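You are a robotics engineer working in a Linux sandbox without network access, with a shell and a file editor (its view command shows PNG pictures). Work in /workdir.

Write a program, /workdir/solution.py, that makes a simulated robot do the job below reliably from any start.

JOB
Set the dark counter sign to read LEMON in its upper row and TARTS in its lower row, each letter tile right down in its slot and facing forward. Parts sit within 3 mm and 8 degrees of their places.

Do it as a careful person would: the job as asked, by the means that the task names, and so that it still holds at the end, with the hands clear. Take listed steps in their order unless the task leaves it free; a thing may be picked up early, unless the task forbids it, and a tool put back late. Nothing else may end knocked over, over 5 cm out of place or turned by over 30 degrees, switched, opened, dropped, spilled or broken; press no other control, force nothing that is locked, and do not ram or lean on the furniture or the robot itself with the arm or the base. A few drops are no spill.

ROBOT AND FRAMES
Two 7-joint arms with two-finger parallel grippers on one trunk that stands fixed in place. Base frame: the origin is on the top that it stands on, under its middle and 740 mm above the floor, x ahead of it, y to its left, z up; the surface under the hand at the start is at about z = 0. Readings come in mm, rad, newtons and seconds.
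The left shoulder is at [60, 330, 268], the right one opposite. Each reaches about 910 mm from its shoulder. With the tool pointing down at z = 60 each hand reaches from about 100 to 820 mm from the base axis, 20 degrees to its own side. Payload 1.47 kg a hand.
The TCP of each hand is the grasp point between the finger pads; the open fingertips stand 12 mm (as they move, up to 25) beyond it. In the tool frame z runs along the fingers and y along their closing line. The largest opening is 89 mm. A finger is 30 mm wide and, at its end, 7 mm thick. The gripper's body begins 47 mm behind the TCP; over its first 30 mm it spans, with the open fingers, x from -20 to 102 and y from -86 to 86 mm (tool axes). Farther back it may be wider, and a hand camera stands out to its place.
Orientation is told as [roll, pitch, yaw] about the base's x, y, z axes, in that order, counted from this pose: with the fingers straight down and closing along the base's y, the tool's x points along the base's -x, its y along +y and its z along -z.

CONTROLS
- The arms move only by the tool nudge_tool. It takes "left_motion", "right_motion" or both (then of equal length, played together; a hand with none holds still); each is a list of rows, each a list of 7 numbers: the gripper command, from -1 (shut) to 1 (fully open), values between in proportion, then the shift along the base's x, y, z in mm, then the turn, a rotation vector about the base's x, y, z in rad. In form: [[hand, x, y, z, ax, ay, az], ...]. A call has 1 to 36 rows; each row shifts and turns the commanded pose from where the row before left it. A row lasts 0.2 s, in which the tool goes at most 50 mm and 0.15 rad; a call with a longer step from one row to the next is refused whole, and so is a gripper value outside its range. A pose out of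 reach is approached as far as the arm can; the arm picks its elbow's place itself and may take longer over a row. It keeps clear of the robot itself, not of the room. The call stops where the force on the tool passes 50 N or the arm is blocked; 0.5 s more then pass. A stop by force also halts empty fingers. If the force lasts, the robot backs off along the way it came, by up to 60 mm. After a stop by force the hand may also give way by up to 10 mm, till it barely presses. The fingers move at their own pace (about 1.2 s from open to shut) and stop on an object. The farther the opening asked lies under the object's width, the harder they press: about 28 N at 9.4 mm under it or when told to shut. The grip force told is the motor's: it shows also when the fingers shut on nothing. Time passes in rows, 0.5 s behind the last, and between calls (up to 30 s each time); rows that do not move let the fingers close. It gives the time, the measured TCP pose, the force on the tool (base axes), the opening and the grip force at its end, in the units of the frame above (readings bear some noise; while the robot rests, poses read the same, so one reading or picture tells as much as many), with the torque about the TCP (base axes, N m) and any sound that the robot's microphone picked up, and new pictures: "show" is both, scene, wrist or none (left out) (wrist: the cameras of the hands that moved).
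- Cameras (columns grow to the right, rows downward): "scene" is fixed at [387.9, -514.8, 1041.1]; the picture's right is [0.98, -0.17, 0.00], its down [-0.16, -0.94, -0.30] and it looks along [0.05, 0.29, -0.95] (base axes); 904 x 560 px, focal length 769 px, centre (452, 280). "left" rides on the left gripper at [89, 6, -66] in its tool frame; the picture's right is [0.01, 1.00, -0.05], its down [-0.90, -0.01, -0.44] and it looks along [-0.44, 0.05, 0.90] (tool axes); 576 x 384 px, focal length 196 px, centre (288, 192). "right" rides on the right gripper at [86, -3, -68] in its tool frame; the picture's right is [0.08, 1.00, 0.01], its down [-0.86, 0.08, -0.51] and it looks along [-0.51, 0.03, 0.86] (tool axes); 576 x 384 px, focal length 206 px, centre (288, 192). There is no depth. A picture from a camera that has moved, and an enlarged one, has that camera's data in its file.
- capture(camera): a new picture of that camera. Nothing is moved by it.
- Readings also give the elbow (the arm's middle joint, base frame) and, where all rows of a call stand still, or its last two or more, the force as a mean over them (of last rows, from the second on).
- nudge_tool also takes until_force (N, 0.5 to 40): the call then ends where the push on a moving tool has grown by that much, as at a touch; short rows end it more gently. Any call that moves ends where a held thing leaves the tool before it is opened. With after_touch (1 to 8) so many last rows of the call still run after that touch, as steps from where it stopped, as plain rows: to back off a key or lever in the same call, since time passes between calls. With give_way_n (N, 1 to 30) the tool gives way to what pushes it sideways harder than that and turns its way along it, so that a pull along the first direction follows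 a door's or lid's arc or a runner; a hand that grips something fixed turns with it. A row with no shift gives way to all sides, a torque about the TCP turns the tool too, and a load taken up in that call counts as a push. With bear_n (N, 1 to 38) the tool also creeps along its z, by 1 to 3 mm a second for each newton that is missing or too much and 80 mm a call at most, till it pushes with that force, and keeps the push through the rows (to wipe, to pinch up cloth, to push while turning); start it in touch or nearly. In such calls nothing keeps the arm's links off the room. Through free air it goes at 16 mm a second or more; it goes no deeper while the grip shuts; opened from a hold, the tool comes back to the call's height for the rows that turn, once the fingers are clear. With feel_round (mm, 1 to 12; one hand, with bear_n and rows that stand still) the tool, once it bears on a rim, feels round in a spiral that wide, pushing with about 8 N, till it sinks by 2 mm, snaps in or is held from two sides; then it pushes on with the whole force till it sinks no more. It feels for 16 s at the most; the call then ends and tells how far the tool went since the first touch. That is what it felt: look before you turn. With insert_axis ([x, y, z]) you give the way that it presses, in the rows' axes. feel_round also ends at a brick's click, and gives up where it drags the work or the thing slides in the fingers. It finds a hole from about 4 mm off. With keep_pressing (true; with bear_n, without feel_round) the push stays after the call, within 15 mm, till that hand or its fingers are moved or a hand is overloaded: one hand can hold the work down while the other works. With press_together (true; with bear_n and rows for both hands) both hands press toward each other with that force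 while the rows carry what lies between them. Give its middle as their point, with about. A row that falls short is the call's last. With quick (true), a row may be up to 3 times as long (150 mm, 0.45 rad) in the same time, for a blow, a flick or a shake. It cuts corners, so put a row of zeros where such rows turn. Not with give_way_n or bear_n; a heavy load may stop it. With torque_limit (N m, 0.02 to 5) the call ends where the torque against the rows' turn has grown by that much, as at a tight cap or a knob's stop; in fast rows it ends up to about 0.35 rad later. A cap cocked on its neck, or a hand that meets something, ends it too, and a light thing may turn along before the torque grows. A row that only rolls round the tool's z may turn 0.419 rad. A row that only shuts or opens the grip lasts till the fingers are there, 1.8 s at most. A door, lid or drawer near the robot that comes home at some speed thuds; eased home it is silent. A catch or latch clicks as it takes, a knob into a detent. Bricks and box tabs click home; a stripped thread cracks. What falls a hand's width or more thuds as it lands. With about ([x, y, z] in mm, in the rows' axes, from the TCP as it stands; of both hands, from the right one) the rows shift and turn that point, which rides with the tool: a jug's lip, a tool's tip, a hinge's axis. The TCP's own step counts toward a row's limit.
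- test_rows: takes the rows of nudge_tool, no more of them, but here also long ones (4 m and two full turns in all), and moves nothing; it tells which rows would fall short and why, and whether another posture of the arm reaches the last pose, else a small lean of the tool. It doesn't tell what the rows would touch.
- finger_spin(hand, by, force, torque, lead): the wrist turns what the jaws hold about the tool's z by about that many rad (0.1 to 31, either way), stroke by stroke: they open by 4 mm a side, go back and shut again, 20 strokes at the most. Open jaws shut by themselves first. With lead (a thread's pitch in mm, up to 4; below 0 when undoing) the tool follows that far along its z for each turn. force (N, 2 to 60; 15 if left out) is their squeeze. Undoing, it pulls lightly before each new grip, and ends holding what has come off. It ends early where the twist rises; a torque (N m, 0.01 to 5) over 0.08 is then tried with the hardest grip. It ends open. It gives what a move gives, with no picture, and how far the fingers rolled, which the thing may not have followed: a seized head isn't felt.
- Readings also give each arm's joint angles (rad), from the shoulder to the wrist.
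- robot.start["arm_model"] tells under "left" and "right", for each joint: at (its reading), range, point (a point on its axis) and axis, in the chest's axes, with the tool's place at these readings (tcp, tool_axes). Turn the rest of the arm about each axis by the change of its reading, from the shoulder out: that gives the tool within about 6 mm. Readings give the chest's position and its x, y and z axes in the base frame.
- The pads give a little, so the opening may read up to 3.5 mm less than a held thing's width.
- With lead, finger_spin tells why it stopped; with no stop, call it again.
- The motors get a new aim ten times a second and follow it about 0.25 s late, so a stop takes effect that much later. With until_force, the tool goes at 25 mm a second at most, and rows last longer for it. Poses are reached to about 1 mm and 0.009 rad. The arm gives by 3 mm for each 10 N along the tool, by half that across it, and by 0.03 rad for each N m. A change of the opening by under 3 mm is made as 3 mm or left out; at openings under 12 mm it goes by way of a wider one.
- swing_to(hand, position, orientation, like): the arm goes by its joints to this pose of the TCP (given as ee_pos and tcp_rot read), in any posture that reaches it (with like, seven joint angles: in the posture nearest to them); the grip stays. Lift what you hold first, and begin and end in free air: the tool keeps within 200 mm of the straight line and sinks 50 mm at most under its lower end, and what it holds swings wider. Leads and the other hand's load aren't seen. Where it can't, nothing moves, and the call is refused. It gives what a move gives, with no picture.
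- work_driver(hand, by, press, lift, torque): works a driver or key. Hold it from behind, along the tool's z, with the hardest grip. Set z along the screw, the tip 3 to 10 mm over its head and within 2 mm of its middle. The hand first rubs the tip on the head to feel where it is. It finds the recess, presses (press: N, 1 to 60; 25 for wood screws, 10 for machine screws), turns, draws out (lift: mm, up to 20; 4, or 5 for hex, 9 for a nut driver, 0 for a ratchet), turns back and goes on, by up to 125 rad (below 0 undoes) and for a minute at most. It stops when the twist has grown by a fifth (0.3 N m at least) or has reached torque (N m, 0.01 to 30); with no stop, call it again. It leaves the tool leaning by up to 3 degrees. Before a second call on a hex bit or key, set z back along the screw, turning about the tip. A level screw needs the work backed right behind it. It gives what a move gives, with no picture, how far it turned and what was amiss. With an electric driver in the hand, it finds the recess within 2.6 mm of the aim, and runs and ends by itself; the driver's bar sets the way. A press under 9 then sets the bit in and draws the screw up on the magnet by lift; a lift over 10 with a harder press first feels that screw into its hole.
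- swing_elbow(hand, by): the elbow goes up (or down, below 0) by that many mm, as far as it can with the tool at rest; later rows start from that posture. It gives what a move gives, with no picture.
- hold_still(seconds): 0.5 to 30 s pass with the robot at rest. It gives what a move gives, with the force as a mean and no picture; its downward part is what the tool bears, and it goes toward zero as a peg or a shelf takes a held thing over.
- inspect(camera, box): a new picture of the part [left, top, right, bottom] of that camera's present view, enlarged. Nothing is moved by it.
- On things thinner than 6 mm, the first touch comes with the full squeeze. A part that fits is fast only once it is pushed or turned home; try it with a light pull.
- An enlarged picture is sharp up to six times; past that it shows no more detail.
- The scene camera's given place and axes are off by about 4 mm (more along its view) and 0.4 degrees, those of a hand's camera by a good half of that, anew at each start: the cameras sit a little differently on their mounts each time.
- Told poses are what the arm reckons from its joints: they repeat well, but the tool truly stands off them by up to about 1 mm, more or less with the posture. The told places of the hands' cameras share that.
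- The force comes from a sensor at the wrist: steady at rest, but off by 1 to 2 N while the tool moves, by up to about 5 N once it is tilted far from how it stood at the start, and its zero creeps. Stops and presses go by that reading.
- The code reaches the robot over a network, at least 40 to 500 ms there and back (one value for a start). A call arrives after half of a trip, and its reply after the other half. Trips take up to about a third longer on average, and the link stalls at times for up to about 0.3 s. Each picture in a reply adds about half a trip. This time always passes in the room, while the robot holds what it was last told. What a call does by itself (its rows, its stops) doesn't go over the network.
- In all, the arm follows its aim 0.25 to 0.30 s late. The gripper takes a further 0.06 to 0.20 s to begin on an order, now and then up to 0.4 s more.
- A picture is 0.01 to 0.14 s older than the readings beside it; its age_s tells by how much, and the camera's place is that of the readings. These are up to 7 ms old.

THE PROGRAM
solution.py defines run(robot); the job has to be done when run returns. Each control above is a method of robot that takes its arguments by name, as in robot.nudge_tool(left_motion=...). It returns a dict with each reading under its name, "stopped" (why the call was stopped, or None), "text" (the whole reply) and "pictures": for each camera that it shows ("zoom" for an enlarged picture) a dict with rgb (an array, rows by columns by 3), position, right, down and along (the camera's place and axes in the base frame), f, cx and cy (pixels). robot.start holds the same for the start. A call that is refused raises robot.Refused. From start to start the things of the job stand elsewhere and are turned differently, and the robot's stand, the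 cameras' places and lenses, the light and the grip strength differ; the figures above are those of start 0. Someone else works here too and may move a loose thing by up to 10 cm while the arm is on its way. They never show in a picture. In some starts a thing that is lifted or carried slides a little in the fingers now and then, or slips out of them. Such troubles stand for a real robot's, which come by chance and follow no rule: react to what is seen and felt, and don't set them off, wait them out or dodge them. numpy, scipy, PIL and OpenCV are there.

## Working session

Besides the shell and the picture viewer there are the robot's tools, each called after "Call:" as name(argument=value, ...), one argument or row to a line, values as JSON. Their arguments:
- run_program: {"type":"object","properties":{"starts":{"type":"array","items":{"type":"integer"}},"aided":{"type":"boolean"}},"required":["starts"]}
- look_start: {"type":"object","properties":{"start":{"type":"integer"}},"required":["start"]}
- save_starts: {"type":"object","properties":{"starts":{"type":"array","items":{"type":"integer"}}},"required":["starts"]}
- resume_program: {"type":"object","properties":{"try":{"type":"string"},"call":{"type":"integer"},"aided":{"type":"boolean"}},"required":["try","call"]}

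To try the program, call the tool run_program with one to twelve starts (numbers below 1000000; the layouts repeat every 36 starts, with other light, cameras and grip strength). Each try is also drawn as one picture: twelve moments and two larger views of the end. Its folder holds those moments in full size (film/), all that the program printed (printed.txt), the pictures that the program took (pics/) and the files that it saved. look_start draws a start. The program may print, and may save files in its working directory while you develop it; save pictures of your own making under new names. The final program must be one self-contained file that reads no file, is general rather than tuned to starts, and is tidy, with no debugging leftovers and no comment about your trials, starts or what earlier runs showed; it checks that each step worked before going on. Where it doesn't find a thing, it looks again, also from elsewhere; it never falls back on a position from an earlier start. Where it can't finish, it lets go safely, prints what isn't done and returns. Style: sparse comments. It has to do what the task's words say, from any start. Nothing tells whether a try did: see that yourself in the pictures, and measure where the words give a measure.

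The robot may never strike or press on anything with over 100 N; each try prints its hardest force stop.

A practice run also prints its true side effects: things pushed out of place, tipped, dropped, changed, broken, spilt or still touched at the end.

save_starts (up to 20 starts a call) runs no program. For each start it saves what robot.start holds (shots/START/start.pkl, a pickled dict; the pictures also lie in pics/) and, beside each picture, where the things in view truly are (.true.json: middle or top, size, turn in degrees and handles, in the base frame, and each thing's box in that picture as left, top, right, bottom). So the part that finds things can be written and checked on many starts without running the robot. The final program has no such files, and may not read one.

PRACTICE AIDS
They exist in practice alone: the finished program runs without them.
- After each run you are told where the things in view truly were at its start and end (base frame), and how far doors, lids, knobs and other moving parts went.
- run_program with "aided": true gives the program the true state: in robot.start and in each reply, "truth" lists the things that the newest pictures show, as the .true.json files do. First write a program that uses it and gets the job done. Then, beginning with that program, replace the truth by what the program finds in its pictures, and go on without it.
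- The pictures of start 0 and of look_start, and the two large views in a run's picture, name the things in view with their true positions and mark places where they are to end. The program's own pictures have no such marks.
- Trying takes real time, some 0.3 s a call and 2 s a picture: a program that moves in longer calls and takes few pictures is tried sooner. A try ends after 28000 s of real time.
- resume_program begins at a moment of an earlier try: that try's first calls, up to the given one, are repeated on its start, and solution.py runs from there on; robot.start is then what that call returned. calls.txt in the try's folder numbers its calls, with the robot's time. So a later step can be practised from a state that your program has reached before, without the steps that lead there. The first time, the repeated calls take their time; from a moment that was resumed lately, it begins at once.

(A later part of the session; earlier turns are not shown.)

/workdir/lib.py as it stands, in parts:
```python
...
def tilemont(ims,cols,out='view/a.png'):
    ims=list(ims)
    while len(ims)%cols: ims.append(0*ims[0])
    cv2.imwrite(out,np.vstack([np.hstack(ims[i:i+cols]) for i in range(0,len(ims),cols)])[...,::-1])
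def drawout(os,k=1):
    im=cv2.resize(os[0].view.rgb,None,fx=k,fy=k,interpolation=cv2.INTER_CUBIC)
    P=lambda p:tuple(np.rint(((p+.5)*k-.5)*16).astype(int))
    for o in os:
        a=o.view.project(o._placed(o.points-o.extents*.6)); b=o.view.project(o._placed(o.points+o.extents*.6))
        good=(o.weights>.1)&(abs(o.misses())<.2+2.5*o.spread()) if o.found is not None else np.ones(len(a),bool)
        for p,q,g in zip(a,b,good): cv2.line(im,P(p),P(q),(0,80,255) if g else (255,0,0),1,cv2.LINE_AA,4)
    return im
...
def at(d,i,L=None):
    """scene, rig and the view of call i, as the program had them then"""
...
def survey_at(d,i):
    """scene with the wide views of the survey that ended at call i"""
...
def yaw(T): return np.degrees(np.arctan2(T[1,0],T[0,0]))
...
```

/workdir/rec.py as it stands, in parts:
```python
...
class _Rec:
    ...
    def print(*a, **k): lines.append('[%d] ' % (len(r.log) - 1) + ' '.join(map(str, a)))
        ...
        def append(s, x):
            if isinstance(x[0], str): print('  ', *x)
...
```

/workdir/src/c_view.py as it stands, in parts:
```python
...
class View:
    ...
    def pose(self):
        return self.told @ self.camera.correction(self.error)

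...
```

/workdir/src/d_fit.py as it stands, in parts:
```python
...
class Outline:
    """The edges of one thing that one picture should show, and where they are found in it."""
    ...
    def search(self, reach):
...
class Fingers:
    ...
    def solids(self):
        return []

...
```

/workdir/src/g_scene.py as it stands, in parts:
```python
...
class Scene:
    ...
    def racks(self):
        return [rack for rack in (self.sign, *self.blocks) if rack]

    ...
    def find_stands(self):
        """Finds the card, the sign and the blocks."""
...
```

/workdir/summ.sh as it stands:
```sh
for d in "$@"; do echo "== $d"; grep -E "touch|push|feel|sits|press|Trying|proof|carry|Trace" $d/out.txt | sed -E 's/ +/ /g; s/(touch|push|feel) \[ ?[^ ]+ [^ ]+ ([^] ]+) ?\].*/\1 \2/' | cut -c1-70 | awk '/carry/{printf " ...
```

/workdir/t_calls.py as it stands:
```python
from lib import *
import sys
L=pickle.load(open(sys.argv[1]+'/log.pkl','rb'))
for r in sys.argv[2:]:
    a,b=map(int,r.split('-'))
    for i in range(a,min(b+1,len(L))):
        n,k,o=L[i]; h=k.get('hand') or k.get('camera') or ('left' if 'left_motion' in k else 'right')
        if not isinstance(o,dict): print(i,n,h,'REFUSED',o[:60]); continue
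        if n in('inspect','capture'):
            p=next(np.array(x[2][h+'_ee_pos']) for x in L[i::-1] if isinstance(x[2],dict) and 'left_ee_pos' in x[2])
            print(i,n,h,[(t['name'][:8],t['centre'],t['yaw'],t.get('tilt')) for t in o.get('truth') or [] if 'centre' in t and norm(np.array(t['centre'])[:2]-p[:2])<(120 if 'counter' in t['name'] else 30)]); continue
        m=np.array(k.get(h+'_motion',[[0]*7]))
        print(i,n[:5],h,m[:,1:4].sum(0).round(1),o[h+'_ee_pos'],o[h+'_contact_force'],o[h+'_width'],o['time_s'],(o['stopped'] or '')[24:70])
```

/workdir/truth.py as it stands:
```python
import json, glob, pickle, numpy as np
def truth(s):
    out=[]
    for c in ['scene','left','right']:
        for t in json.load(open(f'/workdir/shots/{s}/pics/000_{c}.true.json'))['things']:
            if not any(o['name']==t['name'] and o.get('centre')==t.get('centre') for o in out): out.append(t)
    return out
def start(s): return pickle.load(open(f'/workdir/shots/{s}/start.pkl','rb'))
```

Call:
run_program(
  starts=[15,16,19,22,23,24],
  aided=true,
)

```text
start 15: the program ran to its end; ended at 1367 s after 646 calls; force stops 0; side effects: none; picture: runs/028_start15/film.png
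truly, at the start (base frame, mm): counter sign middle [512.0, 26.0, 17.0], turned -83.0 degrees; letter t tile middle [803.0, -103.0, 18.0], turned 99.0 degrees; letter a tile middle [113.0, 116.0, 59.0], turned 180.0 degrees; letter r tile middle [689.0, 72.0, 59.0], turned -10.0 degrees; letter t tile middle [686.0, -113.0, 18.0], turned -174.0 degrees; letter s tile middle [629.0, -142.0, 18.0], turned 78.0 degrees; letter l tile middle [85.0, 6.0, 18.0], turned -129.0 degrees; letter e tile middle [202.0, 115.0, 59.0], turned 180.0 degrees; letter m tile middle [776.0, 58.0, 59.0], turned 170.0 degrees; letter o tile middle [157.0, 63.0, 30.0], turned 0.0 degrees; letter n tile middle [275.0, 14.0, 18.0], turned 40.0 degrees; letter h tile middle [246.0, 115.0, 59.0], turned 0.0 degrees; letter c tile middle [158.0, 115.0, 59.0], turned 0.0 degrees; letter block middle [180.0, 87.0, 17.0], turned 0.0 degrees; letter p tile middle [732.0, 65.0, 59.0], turned -10.0 degrees; sign card middle [775.0, 196.0, 84.0], turned -10.0 degrees
truly, at the end (base frame, mm): counter sign middle [512.0, 26.0, 17.0], turned -83.0 degrees; letter t tile middle [476.0, 111.0, 31.0], turned -83.0 degrees; letter a tile middle [482.0, 67.0, 30.0], turned -83.0 degrees; letter r tile middle [488.0, 23.0, 30.0], turned -83.0 degrees; letter t tile middle [493.0, -21.0, 30.0], turned -83.0 degrees; letter s tile middle [499.0, -65.0, 31.0], turned -83.0 degrees; letter l tile middle [529.0, 117.0, 59.0], turned -83.0 degrees; letter e tile middle [534.0, 73.0, 59.0], turned -83.0 degrees; letter m tile middle [540.0, 29.0, 59.0], turned -83.0 degrees; letter o tile middle [545.0, -15.0, 59.0], turned -83.0 degrees; letter n tile middle [550.0, -59.0, 59.0], turned -83.0 degrees; letter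 h tile middle [246.0, 115.0, 59.0], turned 0.0 degrees; letter c tile middle [157.0, 115.0, 59.0], turned 0.0 degrees; letter block middle [179.0, 87.0, 17.0], turned 0.0 degrees
[106] surveyed 14 225.6
[260] Trying again: a stand is not seen where it was
[326] surveyed 13 728.3
[646] The sign reads LEMON TARTS.
[646] calls 647 pics 173 real 1358 cpu 268 MB 543

start 16: the program ran to its end; ended at 1545 s after 847 calls; force stops 0; side effects: none; picture: runs/028_start16/film.png
truly, at the start (base frame, mm): counter sign middle [223.0, -132.0, 22.0], turned 26.0 degrees; letter t tile middle [327.0, -478.0, 35.0], turned 92.0 degrees; letter a tile middle [376.0, -340.0, 65.0], turned -87.0 degrees; letter r tile middle [164.0, 135.0, 65.0], turned -79.0 degrees; letter t tile middle [283.0, -378.0, 23.0], turned 90.0 degrees; letter s tile middle [336.0, -224.0, 23.0], turned -11.0 degrees; letter l tile middle [95.0, 175.0, 23.0], turned -169.0 degrees; letter e tile middle [184.0, 46.0, 65.0], turned 102.0 degrees; letter m tile middle [142.0, -10.0, 35.0], turned -78.0 degrees; letter o tile middle [379.0, -431.0, 65.0], turned 92.0 degrees; letter n tile middle [122.0, 79.0, 35.0], turned -78.0 degrees; sign card middle [595.0, -67.0, 82.0], turned -47.0 degrees; letter p tile middle [377.0, -386.0, 65.0], turned -88.0 degrees; letter u tile middle [380.0, -477.0, 65.0], turned -88.0 degrees; letter h tile middle [194.0, 1.0, 65.0], turned -78.0 degrees; letter block middle [349.0, -409.0, 22.0], turned -88.0 degrees
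truly, at the end (base frame, mm): counter sign middle [222.0, -132.0, 22.0], turned 26.0 degrees; letter t tile middle [274.0, -134.0, 35.0], turned 26.0 degrees; letter a tile middle [192.0, -175.0, 35.0], turned 26.0 degrees; letter r tile middle [233.0, -154.0, 35.0], turned 26.0 degrees; letter t tile middle [152.0, -194.0, 35.0], turned 26.0 degrees; letter s tile middle [315.0, -113.0, 35.0], turned 26.0 degrees; letter l tile middle [128.0, -146.0, 65.0], turned 26.0 degrees; letter e tile middle [169.0, -127.0, 65.0], turned 26.0 degrees; letter m tile middle [210.0, -106.0, 65.0], turned 26.0 degrees; letter o tile middle [250.0, -86.0, 65.0], turned 26.0 degrees; letter n tile middle [291.0, -66.0, 65.0], turned 26.0 degrees; letter h tile middle [194.0, 2.0, 65.0], turned -78.0 degrees; letter p tile middle [377.0, -386.0, 65.0], turned -88.0 degrees; letter c tile middle [174.0, 91.0, 65.0], turned -78.0 degrees; letter block middle [151.0, 62.0, 22.0], turned -78.0 degrees; letter block middle [349.0, -409.0, 22.0], turned -88.0 degrees
[103] surveyed 13 176.8
[115] rival [194.   2.  72.] 0.79 0.89 72
[116] rival [176.  90.  72.] 0.62 0 60
[126] rival [176.  91.  72.] 0.61 0 66
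[130] rival [176.  91.  72.] 0.6 0 60
[132] rival [174.  91.  72.] 0.73 0 63
[144] Trying again: no free way for the arm
[144] Trying again: no free way for the arm
[144] Trying again: no free way for the arm
[204] surveyed 13 454.3
[212] Trying again: a stand is not seen where it was
[283] surveyed 13 602.9
[292] Trying again: a stand is not seen where it was
[347] surveyed 10 720.8
[356] Trying again: a stand is not seen where it was
[415] surveyed 12 848.9
[847] The sign reads LEMON TARTS.
[847] calls 848 pics 252 real 1786 cpu 444 MB 589

start 19: the program ran to its end; ended at 918 s after 511 calls; force stops 0; side effects: none; picture: runs/028_start19/film.png
truly, at the start (base frame, mm): counter sign middle [358.0, 184.0, 24.0], turned -13.0 degrees; letter t tile middle [164.0, -27.0, 25.0], turned 14.0 degrees; letter a tile middle [619.0, 391.0, 37.0], turned 51.0 degrees; letter r tile middle [231.0, -97.0, 67.0], turned 32.0 degrees; letter t tile middle [210.0, 8.0, 25.0], turned 143.0 degrees; letter s tile middle [183.0, 164.0, 25.0], turned 170.0 degrees; letter l tile middle [628.0, 529.0, 25.0], turned -94.0 degrees; letter e tile middle [562.0, 320.0, 37.0], turned -129.0 degrees; letter m tile middle [632.0, 322.0, 67.0], turned 53.0 degrees; letter o tile middle [307.0, -49.0, 67.0], turned 32.0 degrees; letter n tile middle [689.0, 393.0, 67.0], turned 51.0 degrees; sign card middle [478.0, -64.0, 93.0], turned -139.0 degrees; letter p tile middle [269.0, -73.0, 67.0], turned -148.0 degrees; letter block middle [234.0, -61.0, 24.0], turned -148.0 degrees; letter h tile middle [603.0, 287.0, 67.0], turned -129.0 degrees; letter u tile middle [192.0, -122.0, 67.0], turned -148.0 degrees
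truly, at the end (base frame, mm): counter sign middle [356.0, 185.0, 24.0], turned -13.0 degrees; letter t tile middle [395.0, 151.0, 38.0], turned -13.0 degrees; letter a tile middle [306.0, 172.0, 38.0], turned -13.0 degrees; letter r tile middle [350.0, 161.0, 37.0], turned -13.0 degrees; letter t tile middle [262.0, 181.0, 37.0], turned -13.0 degrees; letter s tile middle [439.0, 142.0, 38.0], turned -13.0 degrees; letter l tile middle [273.0, 234.0, 67.0], turned -12.0 degrees; letter e tile middle [318.0, 223.0, 67.0], turned -13.0 degrees; letter m tile middle [362.0, 213.0, 67.0], turned -13.0 degrees; letter o tile middle [406.0, 204.0, 67.0], turned -13.0 degrees; letter n tile middle [451.0, 194.0, 67.0], turned -13.0 degrees; letter p tile middle [269.0, -73.0, 67.0], turned -148.0 degrees; sign card middle [478.0, -64.0, 93.0], turned -139.0 degrees; lid middle [-19.0, -597.0, 198.0], turned -132.0 degrees; letter block middle [234.0, -61.0, 24.0], turned -148.0 degrees; letter u tile middle [192.0, -121.0, 67.0], turned -148.0 degrees
[93] surveyed 14 160.0
[511] The sign reads LEMON TARTS.
[511] calls 512 pics 142 real 949 cpu 145 MB 441

start 22: the program ran to its end; ended at 1056 s after 510 calls; force stops 0; side effects: none; picture: runs/028_start22/film.png
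truly, at the start (base frame, mm): counter sign middle [321.0, -243.0, 21.0], turned -52.0 degrees; letter t tile middle [346.0, -652.0, 22.0], turned 49.0 degrees; letter a tile middle [497.0, -484.0, 61.0], turned -60.0 degrees; letter r tile middle [134.0, 17.0, 33.0], turned 93.0 degrees; letter t tile middle [239.0, -475.0, 22.0], turned 32.0 degrees; letter s tile middle [238.0, -431.0, 22.0], turned 71.0 degrees; letter l tile middle [186.0, 152.0, 22.0], turned -50.0 degrees; letter e tile middle [181.0, 63.0, 61.0], turned -86.0 degrees; letter m tile middle [187.0, -23.0, 61.0], turned 94.0 degrees; letter o tile middle [456.0, -409.0, 61.0], turned 119.0 degrees; letter n tile middle [140.0, -69.0, 33.0], turned 94.0 degrees; lid middle [612.0, 274.0, 163.0], turned -29.0 degrees; letter h tile middle [190.0, -65.0, 61.0], turned -86.0 degrees; letter c tile middle [184.0, 20.0, 61.0], turned -86.0 degrees; glass storage jar middle [612.0, 274.0, 78.0], turned -29.0 degrees; letter block middle [159.0, -3.0, 21.0], turned -86.0 degrees
truly, at the end (base frame, mm): counter sign middle [322.0, -246.0, 21.0], turned -52.0 degrees; letter t tile middle [251.0, -193.0, 33.0], turned -51.0 degrees; letter a tile middle [277.0, -227.0, 33.0], turned -51.0 degrees; letter r tile middle [304.0, -260.0, 33.0], turned -52.0 degrees; letter t tile middle [330.0, -293.0, 33.0], turned -51.0 degrees; letter s tile middle [357.0, -327.0, 33.0], turned -52.0 degrees; letter l tile middle [290.0, -162.0, 61.0], turned -52.0 degrees; letter e tile middle [316.0, -195.0, 61.0], turned -52.0 degrees; letter m tile middle [343.0, -229.0, 61.0], turned -52.0 degrees; letter o tile middle [370.0, -263.0, 61.0], turned -52.0 degrees; letter n tile middle [396.0, -296.0, 61.0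], turned -52.0 degrees; letter p tile middle [476.0, -446.0, 61.0], turned -61.0 degrees; letter block middle [463.0, -478.0, 21.0], turned -61.0 degrees; letter h tile middle [190.0, -65.0, 61.0], turned -86.0 degrees; letter u tile middle [517.0, -521.0, 61.0], turned -61.0 degrees; letter c tile middle [184.0, 20.0, 61.0], turned -86.0 degrees
[71] surveyed 14 136.6
[510] The sign reads LEMON TARTS.
[510] calls 511 pics 131 real 1040 cpu 136 MB 411

start 23: the program ran to its end; ended at 1023 s after 510 calls; force stops 0; side effects: none; picture: runs/028_start23/film.png
truly, at the start (base frame, mm): counter sign middle [449.0, -87.0, 21.0], turned -148.0 degrees; letter t tile middle [400.0, -443.0, 22.0], turned 121.0 degrees; letter a tile middle [210.0, 74.0, 64.0], turned 107.0 degrees; letter r tile middle [569.0, -269.0, 64.0], turned 140.0 degrees; letter t tile middle [375.0, -387.0, 22.0], turned 1.0 degrees; letter s tile middle [436.0, -204.0, 22.0], turned -168.0 degrees; letter l tile middle [132.0, 145.0, 35.0], turned 107.0 degrees; letter e tile middle [145.0, 102.0, 35.0], turned 107.0 degrees; letter m tile middle [183.0, 161.0, 64.0], turned 107.0 degrees; letter o tile middle [500.0, -210.0, 64.0], turned 140.0 degrees; letter n tile middle [247.0, -56.0, 22.0], turned 173.0 degrees; letter h tile middle [224.0, 30.0, 64.0], turned -73.0 degrees; letter p tile middle [535.0, -239.0, 64.0], turned -40.0 degrees; letter c tile middle [197.0, 117.0, 64.0], turned -73.0 degrees; letter u tile middle [604.0, -299.0, 64.0], turned -40.0 degrees; letter block middle [533.0, -276.0, 21.0], turned -40.0 degrees
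truly, at the end (base frame, mm): counter sign middle [450.0, -87.0, 21.0], turned -148.0 degrees; letter t tile middle [398.0, -90.0, 35.0], turned -148.0 degrees; letter r tile middle [437.0, -65.0, 35.0], turned -148.0 degrees; letter s tile middle [359.0, -114.0, 35.0], turned -148.0 degrees; letter l tile middle [543.0, -63.0, 65.0], turned -147.0 degrees; letter e tile middle [504.0, -87.0, 65.0], turned -148.0 degrees; letter m tile middle [465.0, -111.0, 64.0], turned -148.0 degrees; letter o tile middle [426.0, -134.0, 64.0], turned -148.0 degrees; letter n tile middle [388.0, -159.0, 65.0], turned -148.0 degrees; letter h tile middle [223.0, 30.0, 64.0], turned -73.0 degrees; letter c tile middle [196.0, 118.0, 64.0], turned -73.0 degrees; letter block middle [176.0, 87.0, 21.0], turned -73.0 degrees; letter p tile middle [535.0, -239.0, 64.0], turned -40.0 degrees; letter block middle [533.0, -276.0, 21.0], turned -40.0 degrees
[64] surveyed 14 136.1
[510] The sign reads LEMON TARTS.
[510] calls 511 pics 129 real 1012 cpu 127 MB 399

start 24: the program ran to its end; ended at 1017 s after 598 calls; force stops 0; side effects: none; picture: runs/028_start24/film.png
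truly, at the start (base frame, mm): counter sign middle [350.0, -149.0, 17.0], turned 75.0 degrees; letter t tile middle [624.0, -446.0, 18.0], turned 3.0 degrees; letter a tile middle [153.0, 45.0, 30.0], turned -13.0 degrees; letter r tile middle [206.0, 84.0, 57.0], turned 168.0 degrees; letter t tile middle [479.0, -358.0, 18.0], turned 35.0 degrees; letter s tile middle [428.0, -324.0, 18.0], turned 113.0 degrees; letter l tile middle [8.0, 114.0, 18.0], turned 18.0 degrees; letter e tile middle [123.0, 103.0, 57.0], turned -13.0 degrees; letter m tile middle [652.0, -213.0, 57.0], turned 127.0 degrees; letter o tile middle [599.0, -146.0, 57.0], turned 128.0 degrees; letter n tile middle [243.0, -25.0, 18.0], turned 124.0 degrees; sign card middle [728.0, -14.0, 83.0], turned -49.0 degrees; letter p tile middle [625.0, -180.0, 57.0], turned -52.0 degrees; letter h tile middle [247.0, 74.0, 57.0], turned -13.0 degrees; letter u tile middle [678.0, -247.0, 57.0], turned -52.0 degrees; letter block middle [617.0, -213.0, 17.0], turned -52.0 degrees
truly, at the end (base frame, mm): counter sign middle [349.0, -151.0, 17.0], turned 73.0 degrees; letter t tile middle [346.0, -240.0, 30.0], turned 73.0 degrees; letter a tile middle [358.0, -199.0, 30.0], turned 74.0 degrees; letter r tile middle [371.0, -158.0, 30.0], turned 73.0 degrees; letter t tile middle [383.0, -117.0, 30.0], turned 73.0 degrees; letter s tile middle [396.0, -77.0, 30.0], turned 73.0 degrees; letter l tile middle [298.0, -226.0, 58.0], turned 73.0 degrees; letter e tile middle [311.0, -184.0, 58.0], turned 73.0 degrees; letter m tile middle [323.0, -144.0, 57.0], turned 73.0 degrees; letter o tile middle [336.0, -102.0, 57.0], turned 73.0 degrees; letter n tile middle [348.0, -62.0, 58.0], turned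 73.0 degrees; letter u tile middle [678.0, -247.0, 57.0], turned -52.0 degrees; letter block middle [617.0, -213.0, 17.0], turned -52.0 degrees; sign card middle [728.0, -14.0, 83.0], turned -49.0 degrees; letter h tile middle [247.0, 74.0, 57.0], turned -13.0 degrees
[93] surveyed 14 150.3
[172] Trying again: the way up was interrupted
[172] Trying again: the tile has left the fingers
[217] surveyed 14 374.4
[598] The sign reads LEMON TARTS.
[598] calls 599 pics 172 real 1062 cpu 196 MB 513
```

```bash
cd /workdir && export OMP_NUM_THREADS=1 OPENBLAS_NUM_THREADS=1; grep -h calibrated runs/028*/out.txt; sh summ.sh runs/028_start{15,16} | cut -c1-200; python3 t_calls.py runs/028_start24 163-173 | cut -c1-160;  grep -A8 '^\[25[0-9]\]' runs/028_start15/out.txt | head -12
```

```text
[106] calibrated [0.98 0.93 0.99 1.   0.96 1.   0.97 1.   1.   0.97 1.   1.  ] [511.3  26.6  -8.3] 232.6 [0.9 0.5 0.5 0.7 0.7 1.1]
[103] calibrated [0.96 0.99 0.99 0.96 0.96 1.   1.   1.   1.   0.97 1.   1.  ] [ 222.7 -131.7   -5.5] 239.1 [0.6 0.6 0.3 0.4 0.9 0.5]
[93] calibrated [0.84 0.97 0.95 0.98 0.98 0.85 0.97 1.   1.   0.89 1.   1.  ] [358.3 184.6  -3.3] 239.0 [0.3 0.6 0.6 0.2 0.4 0.7]
[71] calibrated [0.93 0.9  0.9  1.   0.9  0.96 1.   1.   1.   1.   1.   1.  ] [ 319.9 -244.    -4.6] 224.5 [0.7 0.3 0.6 0.5 0.5 0.5]
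[64] calibrated [0.91 1.   0.99 0.95 0.95 0.97 1.   1.   1.   1.   1.   1.  ] [448.9 -86.1  -6.6] 240.0 [0.5 0.5 0.4 0.3 0.8 0.6]
[93] calibrated [0.97 0.97 1.   0.89 0.96 0.94 1.   1.   0.97 1.   1.  ] [ 349.9 -148.4   -7.4] 224.0 [0.5 1.  0.7 1.  0.9]
== runs/028_start15

[143]L touch 9.4 push 0. sits 3.7 0.2 -4.0 press -0.5
[193]T touch 4.3 push -2.6 sits 3.82 2.2 4.0 press -0.2
[245]R ! a stand is not seen where it was touch 8.8 push 1.1 sits 3.65 0.8 0.0
[346]A touch 9.4 push 5.5 press -0.4
[400]S touch 8. push -0.4 sits 3.65 0.5 1.1
[430]T touch 7.3 push 5.1 press 0.1
[476]M touch 7.2 push 2.4 press -0.5
[524]E touch 8.5 push 0.5 sits 3.55 -0.2 -0.6
[558]N touch 8.5 push -0.1 sits 3.52 0.0 -0.6
[587]O touch 8.2 push 4.8 press -0.9 proofread LTRASTMENO
== runs/028_start16

[132]L ! no free way for the arm ! no free way for the arm ! no free way for the arm ! a stand is not seen where it was ! a stand is not seen where it was ! a stand is not seen where it was touch 10.1
[457]T touch 8.5 push 6. press -0.2
[508]R touch 9.3 push 5.3 press -0.2
[551]A touch 8.6 push -0.2 sits 3.3 0.5 1.7
[592]S touch 8.3 push 4.4 press -0.2
[635]T touch 8.5 push -0.2 sits 3.62 0.5 0.6
[665]M touch 9. push 5.3 press -0.4
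[715]E touch 8.8 push -0.1 sits 3.55 0.2 1.1
[751]O touch 8.4 push 3.3 press -0.4
[797]N touch 9.7 push 1.5 sits 3.56 0.5 0.0 proofread LTRASTMEON
163 nudge left [  0.2  -0.5 128.6] [382.5, -114.1, 216.5] [-0.6, -0.2, 0.2] 0.0 286.5 
164 nudge left [0. 0. 0.] [383.5, -114.5, 216.6] [-0.4, -0.1, 0.4] 22.8 288.0 
165 swing right [0 0 0] [623.8, -445.1, 193.6] [-0.2, 0.3, -0.6] 22.8 291.4 
166 inspect right [('letter t', [624.0, -446.0, 18.0], 3.0, 0)]
167 nudge right [   0.5    0.3 -116.5] [624.4, -445.0, 75.9] [0.0, 0.5, -0.1] 22.8 297.6 
168 inspect right [('letter t', [624.0, -446.0, 18.0], 3.0, 0)]
169 nudge right [  1.2   0.3 -28.9] [625.7, -445.3, 47.2] [0.0, 0.2, -0.8] 22.8 300.1 
170 nudge right [0. 0. 0.] [625.6, -445.2, 47.4] [0.1, 0.2, -0.5] 12.7 301.8 
171 nudge right [  0.    0.  145.4] [625.8, -445.1, 192.5] [-0.3, 0.2, -0.3] 0.0 304.5  hand): the held thing left the tool; the comm
172 nudge right [-0.2  0.2  1.1] [625.8, -445.4, 193.5] [-0.2, 0.1, -0.5] 0.0 305.3 
173 nudge left [ 0.   0.  47.1] [382.8, -114.2, 264.2] [-0.5, 0.2, 0.1] 22.8 306.4 
[251]    width 0.1 [0.3, 0.4, 0.2] 27.6
[255]    grip 3.71 [-0.3  0.   0.4] 0.3
[256]    rack 0.89 122 [ 0.1 -0.2  0.1] 0.1
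[258]    grip 3.59 [-0.2  0.   0.6] 0.4
[259]    rack 0.55 93 [0. 0. 0.] 0.0
[260] Trying again: a stand is not seen where it was
[326] surveyed 13 728.3
[328]    grip 3.83 [-0.4  0.   0.7] 0.5
[329]    rack 0.91 123 [-0.  -0.3  0. ] 0.1
[331]    rack 0.78 92 [-0.2  1.1  0.1] 0.0
[333]    touch [ 0.5 -0.6  8.8] [0.5, 0.1, 0.2] 769.8
[334]    bear [-0.2  0.  10.8] [0.4, 0.2, 3.4]
```

```bash
cd /workdir && export OMP_NUM_THREADS=1 OPENBLAS_NUM_THREADS=1; awk -F'[][]' '$2>=103 && $2<=457' runs/028_start16/out.txt | grep -v bear | cut -c1-110; python3 t_calls.py runs/028_start16 139-146 205-212 | cut -c1-160; cat src/d_fit.py | sed -n '/^class Outline/,$p'
```

```text
[103] calibrated [0.96 0.99 0.99 0.96 0.96 1.   1.   1.   1.   0.97 1.   1.  ] [ 222.7 -131.7   -5.5] 239.1 [0
[103] surveyed 13 176.8
[115] rival [194.   2.  72.] 0.79 0.89 72
[116] rival [176.  90.  72.] 0.62 0 60
[126] rival [176.  91.  72.] 0.61 0 66
[130] rival [176.  91.  72.] 0.6 0 60
[132] rival [174.  91.  72.] 0.73 0 63
[132] carry L [ 95. 175.  28.] left 5.2 [-0.9  0.  -0.5] [ 129. -147.   70.] 237.1
[138]    tile 1.0 48 [0.8 0.3 0. ] 0.0
[141]    tile 0.93 45 [-1.4 -0.5  0. ] 0.1
[143]    width 0.1 [-0.5, 0.0, -0.6] 27.6
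[144] Trying again: no free way for the arm
[144] Trying again: no free way for the arm
[144] Trying again: no free way for the arm
[204] surveyed 13 454.3
[209]    grip 3.84 [1.4 0.  3.5] 3.0
[211]    grip 3.78 [0.8 0.  0.4] 0.2
[212]    rack 0.55 20 [0. 0. 0.] 0.0
[212] Trying again: a stand is not seen where it was
[283] surveyed 13 602.9
[289]    grip 4.29 [-3.2  0.   8.3] 0.2
[291]    grip 4.24 [-0.2  0.   0. ] 0.1
[292]    rack 0.55 16 [0. 0. 0.] 0.0
[292] Trying again: a stand is not seen where it was
[347] surveyed 10 720.8
[353]    grip 4.38 [0.4 0.  2. ] 1.5
[355]    grip 4.31 [-0.9  0.  -0.1] 0.1
[356]    rack 0.55 22 [0. 0. 0.] 0.0
[356] Trying again: a stand is not seen where it was
[415] surveyed 12 848.9
[421]    grip 4.38 [-0.3  0.   0.1] 0.3
[422]    rack 1.0 22 [ 0.5 -0.3 -0.1] 0.1
[424]    grip 3.95 [-0.4  0.  -0.2] 0.0
[425]    rack 1.0 28 [-0.1 -0.1 -0.1] 0.1
[427]    touch [ 0.4  0.2 10.1] [-0.4, -2.1, 1.8] 889.1
[437]    push [-0.6 -0.1 -0.4]
[440]    rack 1.0 27 [ 0.1 -0.1  0.2] 0.0
[440]    sits 4.19 1.5 -0.6
[457] carry T [ 284. -378.   28.] left 1.3 [-0.3  0.  -1. ] [ 153. -195.   41.] 923.8
139 nudge left [148.2  29.  -86.7] [-1.0, 156.1, 101.3] [-0.7, 0.2, -1.0] 23.1 288.5 
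140 nudge left [ 33.7   6.6 -19.8] [33.0, 162.1, 81.5] [-0.8, 0.2, -0.8] 23.1 290.7 
141 inspect left []
142 nudge left [ 31.    5.8 -37. ] [64.1, 168.4, 44.7] [-0.5, 0.0, -0.6] 23.1 294.1 
143 nudge left [0. 0. 0.] [64.1, 168.5, 44.7] [-0.5, 0.0, -0.6] 13.9 295.5 
144 nudge left [-213.4  -41.7  143.5] [-149.3, 126.9, 187.5] [-0.7, 0.2, -1.1] 13.9 299.8 
145 nudge left [  0.   0. 100.] [-149.0, 127.3, 287.2] [-0.7, 0.3, -0.8] 13.9 314.3 
146 nudge right [0.  0.  0.4] [262.5, -274.3, 264.9] [0.0, 0.1, 0.3] 23.1 315.9 
205 swing left [0 0 0] [302.0, 49.4, 244.1] [0.0, -0.1, 0.5] 13.9 474.0 
206 swing left [0 0 0] [217.1, -57.0, 198.7] [-0.2, -0.8, 0.6] 13.9 476.1 
207 swing left [0 0 0] [156.8, -133.7, 302.1] [-0.6, -1.7, 0.7] 13.9 478.0 
208 swing left [0 0 0] [156.0, -133.1, 187.4] [-0.5, -1.5, 0.5] 13.9 479.1 
209 inspect left [('counter ', [223.0, -132.0, 22.0], 26.0, 0)]
210 swing left [0 0 0] [158.6, -131.7, 189.7] [-0.3, -1.5, 0.3] 13.9 481.8 
211 inspect left [('counter ', [223.0, -132.0, 22.0], 26.0, 0)]
212 inspect left [('counter ', [223.0, -132.0, 22.0], 26.0, 0)]
class Outline:
    """The edges of one thing that one picture should show, and where they are found in it."""

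    def __init__(self, view, thing, others=(), behind_robot=True):
        self.view, self.thing = view, thing
        edges = thing.edges
        to_eye = unit(apply(inverse(thing.pose), [view.eye]) / thing.scale - edges[:, :3])
        facing = np.sort([np.sum(to_eye * edges[:, 6:9], 1), np.sum(to_eye * edges[:, 9:12], 1)], axis=0)
        outward = edges[:, 6:9] + edges[:, 9:12]
        grazed = unit(np.cross(to_eye, edges[:, 3:6]))
        grazed *= np.sign(np.sum(grazed * outward, 1))[:, None]
        rim = facing[0] < 0
        points = edges[:, :3] + edges[:, 12:] * (np.where(rim[:, None], grazed, unit(outward)) - outward)
        shown = (facing[1] > 0.05) & (rim | (facing[0] > 0.07))
        for end in (-1, 1):
            ends = self._placed(edges[:, :3] + end * edges[:, 3:6] + 2.5 * to_eye + 0.1 * outward)
            shown &= view.within(view.project(ends), 3) & ~hidden(view.eye, ends, thing.solids())
            shown &= ~hidden(view.eye, ends, others, 0.7)
            if behind_robot:
                shown &= ~view.behind_robot(ends)
        self.points, self.extents, self.rim = points[shown], edges[shown, 3:6], rim[shown]
        self.zoom = view.f / np.maximum((self._placed(self.points) - view.eye) @ view.pose[:3, 2], 20)
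        self.found = self.normals = self.weights = None

    def _placed(self, points):
        return apply(self.thing.pose, points * self.thing.scale)

    def pixels(self):
        return self.view.project(self._placed(self.points))

    def profiles(self, reach, steps):
        """Edge strength across each piece, at offsets (pixels) of up to reach mm."""
        middle = self.pixels()
        along = self.view.project(self._placed(self.points + self.extents)) - middle
        self.normals = unit(along[:, ::-1] * (-1, 1))
        spacing = np.maximum(reach * self.zoom, 3.0) / steps
        offsets = spacing[:, None] * np.arange(-steps - 1, steps + 2)
        spots = (middle[:, None, None] + offsets[:, :, None, None] * self.normals[:, None, None]
                 + np.linspace(-1, 1, 7)[:, None] * along[:, None, None])
        colours = self.view.contrasts(spots).mean(2)
        return offsets[:, 1:-1], norm(colours[:, 2:] - colours[:, :-2]) / np.minimum(2 * spacing, 2.5)[:, None]

    def search(self, reach):
        offsets, strength = self.profiles(reach, int(np.clip(2 * reach * self.zoom.max(), 8, 40)))
        before, at, after = strength[:, :-2], strength[:, 1:-1], strength[:, 2:]
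        nearness = np.exp(-1.5 * np.square(offsets[:, 1:-1] / offsets[:, -1:]))
        merit = ((at >= before) & (at > after)) * np.sqrt(at) * nearness
        rows, best = np.arange(len(at)), merit.argmax(1)
        before, at, after = before[rows, best], at[rows, best], after[rows, best]
        between = np.clip((after - before) / np.maximum(4 * at - 2 * before - 2 * after, 1e-6), -1, 1)
        offset = offsets[rows, best + 1] + between * (offsets[:, 1] - offsets[:, 0])
        self.found = self.pixels() + offset[:, None] * self.normals
        self.weights = ramp(at, 0.012, 0.05) * (merit.max(1) > 0)

    def misses(self):
        """Distances in mm between the edges and their finds."""
        return np.sum((self.pixels() - self.found) * self.normals, 1) / self.zoom

    def spread(self):
        return np.hypot(np.where(self.rim, 0.12, 0.25), 0.35 / self.zoom)

    def hits(self):
        """Which edges are found in their place."""
        return (self.weights > 0.1) & (np.abs(self.misses()) < 0.2 + 2.5 * self.spread())


class Unknown:
    """Some values to be fitted: how far off each may be, and how a change of them is made."""

    def __init__(self, doubts, change, so_far=0.0):
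        self.doubts, self.change = np.array(doubts, float), change
        self.total = np.zeros(len(self.doubts)) + so_far


def freedom(thing, doubts, axes=np.eye(3)):
    """Lets a thing shift along and turn about the axes: six doubts, zero where it cannot."""
    free = np.flatnonzero(doubts)

    def change(values):
        step = np.zeros(6)
        step[free] = values
        thing.pose = frame(thing.pose[:3, 3] + axes @ step[:3], turn(axes @ step[3:]) @ thing.pose[:3, :3])

    return Unknown(np.array(doubts)[free], change)


def resizing(thing, doubt):
    def change(values):
        thing.scale += values[0]

    return Unknown([doubt], change)


def mounting(camera):
    def change(values):
        camera.error = camera.error + values

    return Unknown((2.5, 2.5, 4.5, 0.004, 0.004, 0.004), change, camera.error)


def wobble(view):
    """The arm's own error at the place where one picture was taken."""
    def change(values):
        view.error = view.error + values

    return Unknown((0.5, 0.5, 0.5, 5e-4, 5e-4, 5e-4), change, view.error)


SLIDING = (10, 10, 0, 0, 0, 0.3)


def solve(outlines, unknowns, reach):
    """One step of the unknowns that lays the edges on their finds; finds beyond the reach count little."""
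    doubts = np.concatenate([u.doubts for u in unknowns])
    spread = np.concatenate([o.spread() for o in outlines])
    found = np.concatenate([o.weights for o in outlines]) / spread ** 2
    misses = np.concatenate([o.misses() for o in outlines])
    columns = []
    for unknown in unknowns:
        for step in np.diag(unknown.doubts * 1e-3):
            unknown.change(step)
            columns.append((np.concatenate([o.misses() for o in outlines]) - misses) * 1e3)
            unknown.change(-step)
    J, total = np.array(columns).T, np.concatenate([u.total for u in unknowns]) / doubts
    step = np.zeros(len(doubts))
    for tolerance in np.geomspace(reach, reach / 8, 6):
        weights = found / (1 + np.square((misses + J @ step) / np.hypot(tolerance, 1.5 * spread))) ** 2
        step = -np.linalg.solve((J.T * weights) @ J + np.eye(len(step)), (J.T * weights) @ misses + total)
    parts = np.split(step * doubts, np.cumsum([len(u.doubts) for u in unknowns]))
    for unknown, part in zip(unknowns, parts):
        unknown.change(part)
        unknown.total += part


def fit(make_outlines, unknowns, reaches):
    """Moves the unknowns until the edges lie on those in the pictures; gives the last outlines."""
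    outlines = []
    for reach in reaches:
        outlines = [o for o in make_outlines() if len(o.points) >= 4]
        if not outlines:
            break
        for outline in outlines:
            outline.search(reach)
        solve(outlines, unknowns, reach)
    return outlines


def tally(outlines):
    """The share of the edges that were found in their place, and how many were in sight."""
    count = sum(len(o.points) for o in outlines)
    return sum(o.hits().sum() for o in outlines) / max(count, 1), count


def rack_match(outlines):
    """The lesser share of hits among a rack's lengthwise edges and among its others."""
    if tally(outlines)[1] <= 20:
        return 0.0
    hits = np.concatenate([o.hits() for o in outlines])
    lengthwise = np.concatenate([np.abs(unit(o.extents)[:, 0]) > 0.9 for o in outlines])
    return min((hits[part].sum() + 1) / (part.sum() + 1) for part in (lengthwise, ~lengthwise))


class Fingers:
    """The fingers as one picture saw them: they tie its camera to the tool."""
    scale = 1.0

    def __init__(self, view, width):
        self.view, self.pose, self.edges = view, view.tool, finger_edges(width)

    def solids(self):
        return []

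    def contrast(self, shifts):
        """For each shift in the tool's frame, how well the edges part the dark fingers from what lies behind."""
        inside, outside = (sample(self.view.colours, self.view.project(apply(self.pose, points + shifts[:, None])))
                           for points in self.edges[:, :3] + np.multiply.outer((-1.2, 1.2), self.edges[:, 9:12]))
        return np.clip(outside - inside, 0, 0.8)[..., 2].sum(1)
```

```bash
cd /workdir && export OMP_NUM_THREADS=1 OPENBLAS_NUM_THREADS=1; cat > /tmp/a.py <<'E'
exec(open('lib.py').read())
ims=[]
for d,ii in (('runs/028_start16',(212,292,356,422,425)),('runs/028_start15',(259,))):
  for i in ii:
    st,sc,rig,v=at(d,i)
    print(i,[(r.pose[:2,3].round(1),round(yaw(r.pose))) for r in sc.racks()],len(sc.tiles))
    o=Outline(v,sc.sign,sc.solids(sc.sign)); o.search(1); ims.append(cv2.resize(drawout([o]),(480,320)))
tilemont(ims,3)
d='runs/028_start16'
st,sc,rig,v=at(d,105); print([(r.pose[:2,3].round(1),round(yaw(r.pose))) for r in sc.racks()])
for i in (103,347):
    st,sc,rig=survey_at(d,i); sc.find_stands(); print(len(sc.views))
    for r in sc.racks(): print(yaw(r.pose),r.pose[:3,3],r.score,np.round(r.matches,2))
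E
python3 /tmp/a.py
```

```text
212 [(array([ 222.6, -131.9]), 26), (array([151.1,  61.7]), -78), (array([ 349.4, -409.1]), -88)] 13
292 [(array([ 217.6, -121. ]), 25), (array([151.3,  60.9]), -77), (array([ 349.5, -409.9]), -88)] 13
356 [(array([ 222.8, -131.4]), 26), (array([ 349.9, -409. ]), -88), (array([145.2,  88. ]), -78)] 10
422 [(array([ 222.7, -131.8]), 26), (array([150.9,  61.8]), -78), (array([ 350. , -409.7]), -88)] 12
425 [(array([ 223.2, -132.1]), 26), (array([150.9,  61.8]), -78), (array([ 350. , -409.7]), -88)] 12
259 [(array([511.7,  25.9]), -83), (array([177.6,  88.7]), 0), (array([749.4,  34.1]), -10)] 13
[(array([ 222.7, -132. ]), 26), (array([ 349.3, -409.4]), -88)]
28
26.28869722164952 [ 222.71 -132.02   -5.54] 1.0458588595904417 [0.92 0.52]
-88.06971244163428 [ 349.26 -409.41   -5.54] 1.2456220541359873 [0.75 0.41]
24
26.35354976882244 [ 222.78 -131.43   -5.54] 1.0243111991813423 [0.89 0.44]
-87.88581792976582 [ 349.95 -409.02   -5.54] 1.2176448931535828 [0.8  0.47]
-77.60491273697414 [145.2   88.02  -5.54] 1.057077416251082 [0.48 0.33]
```

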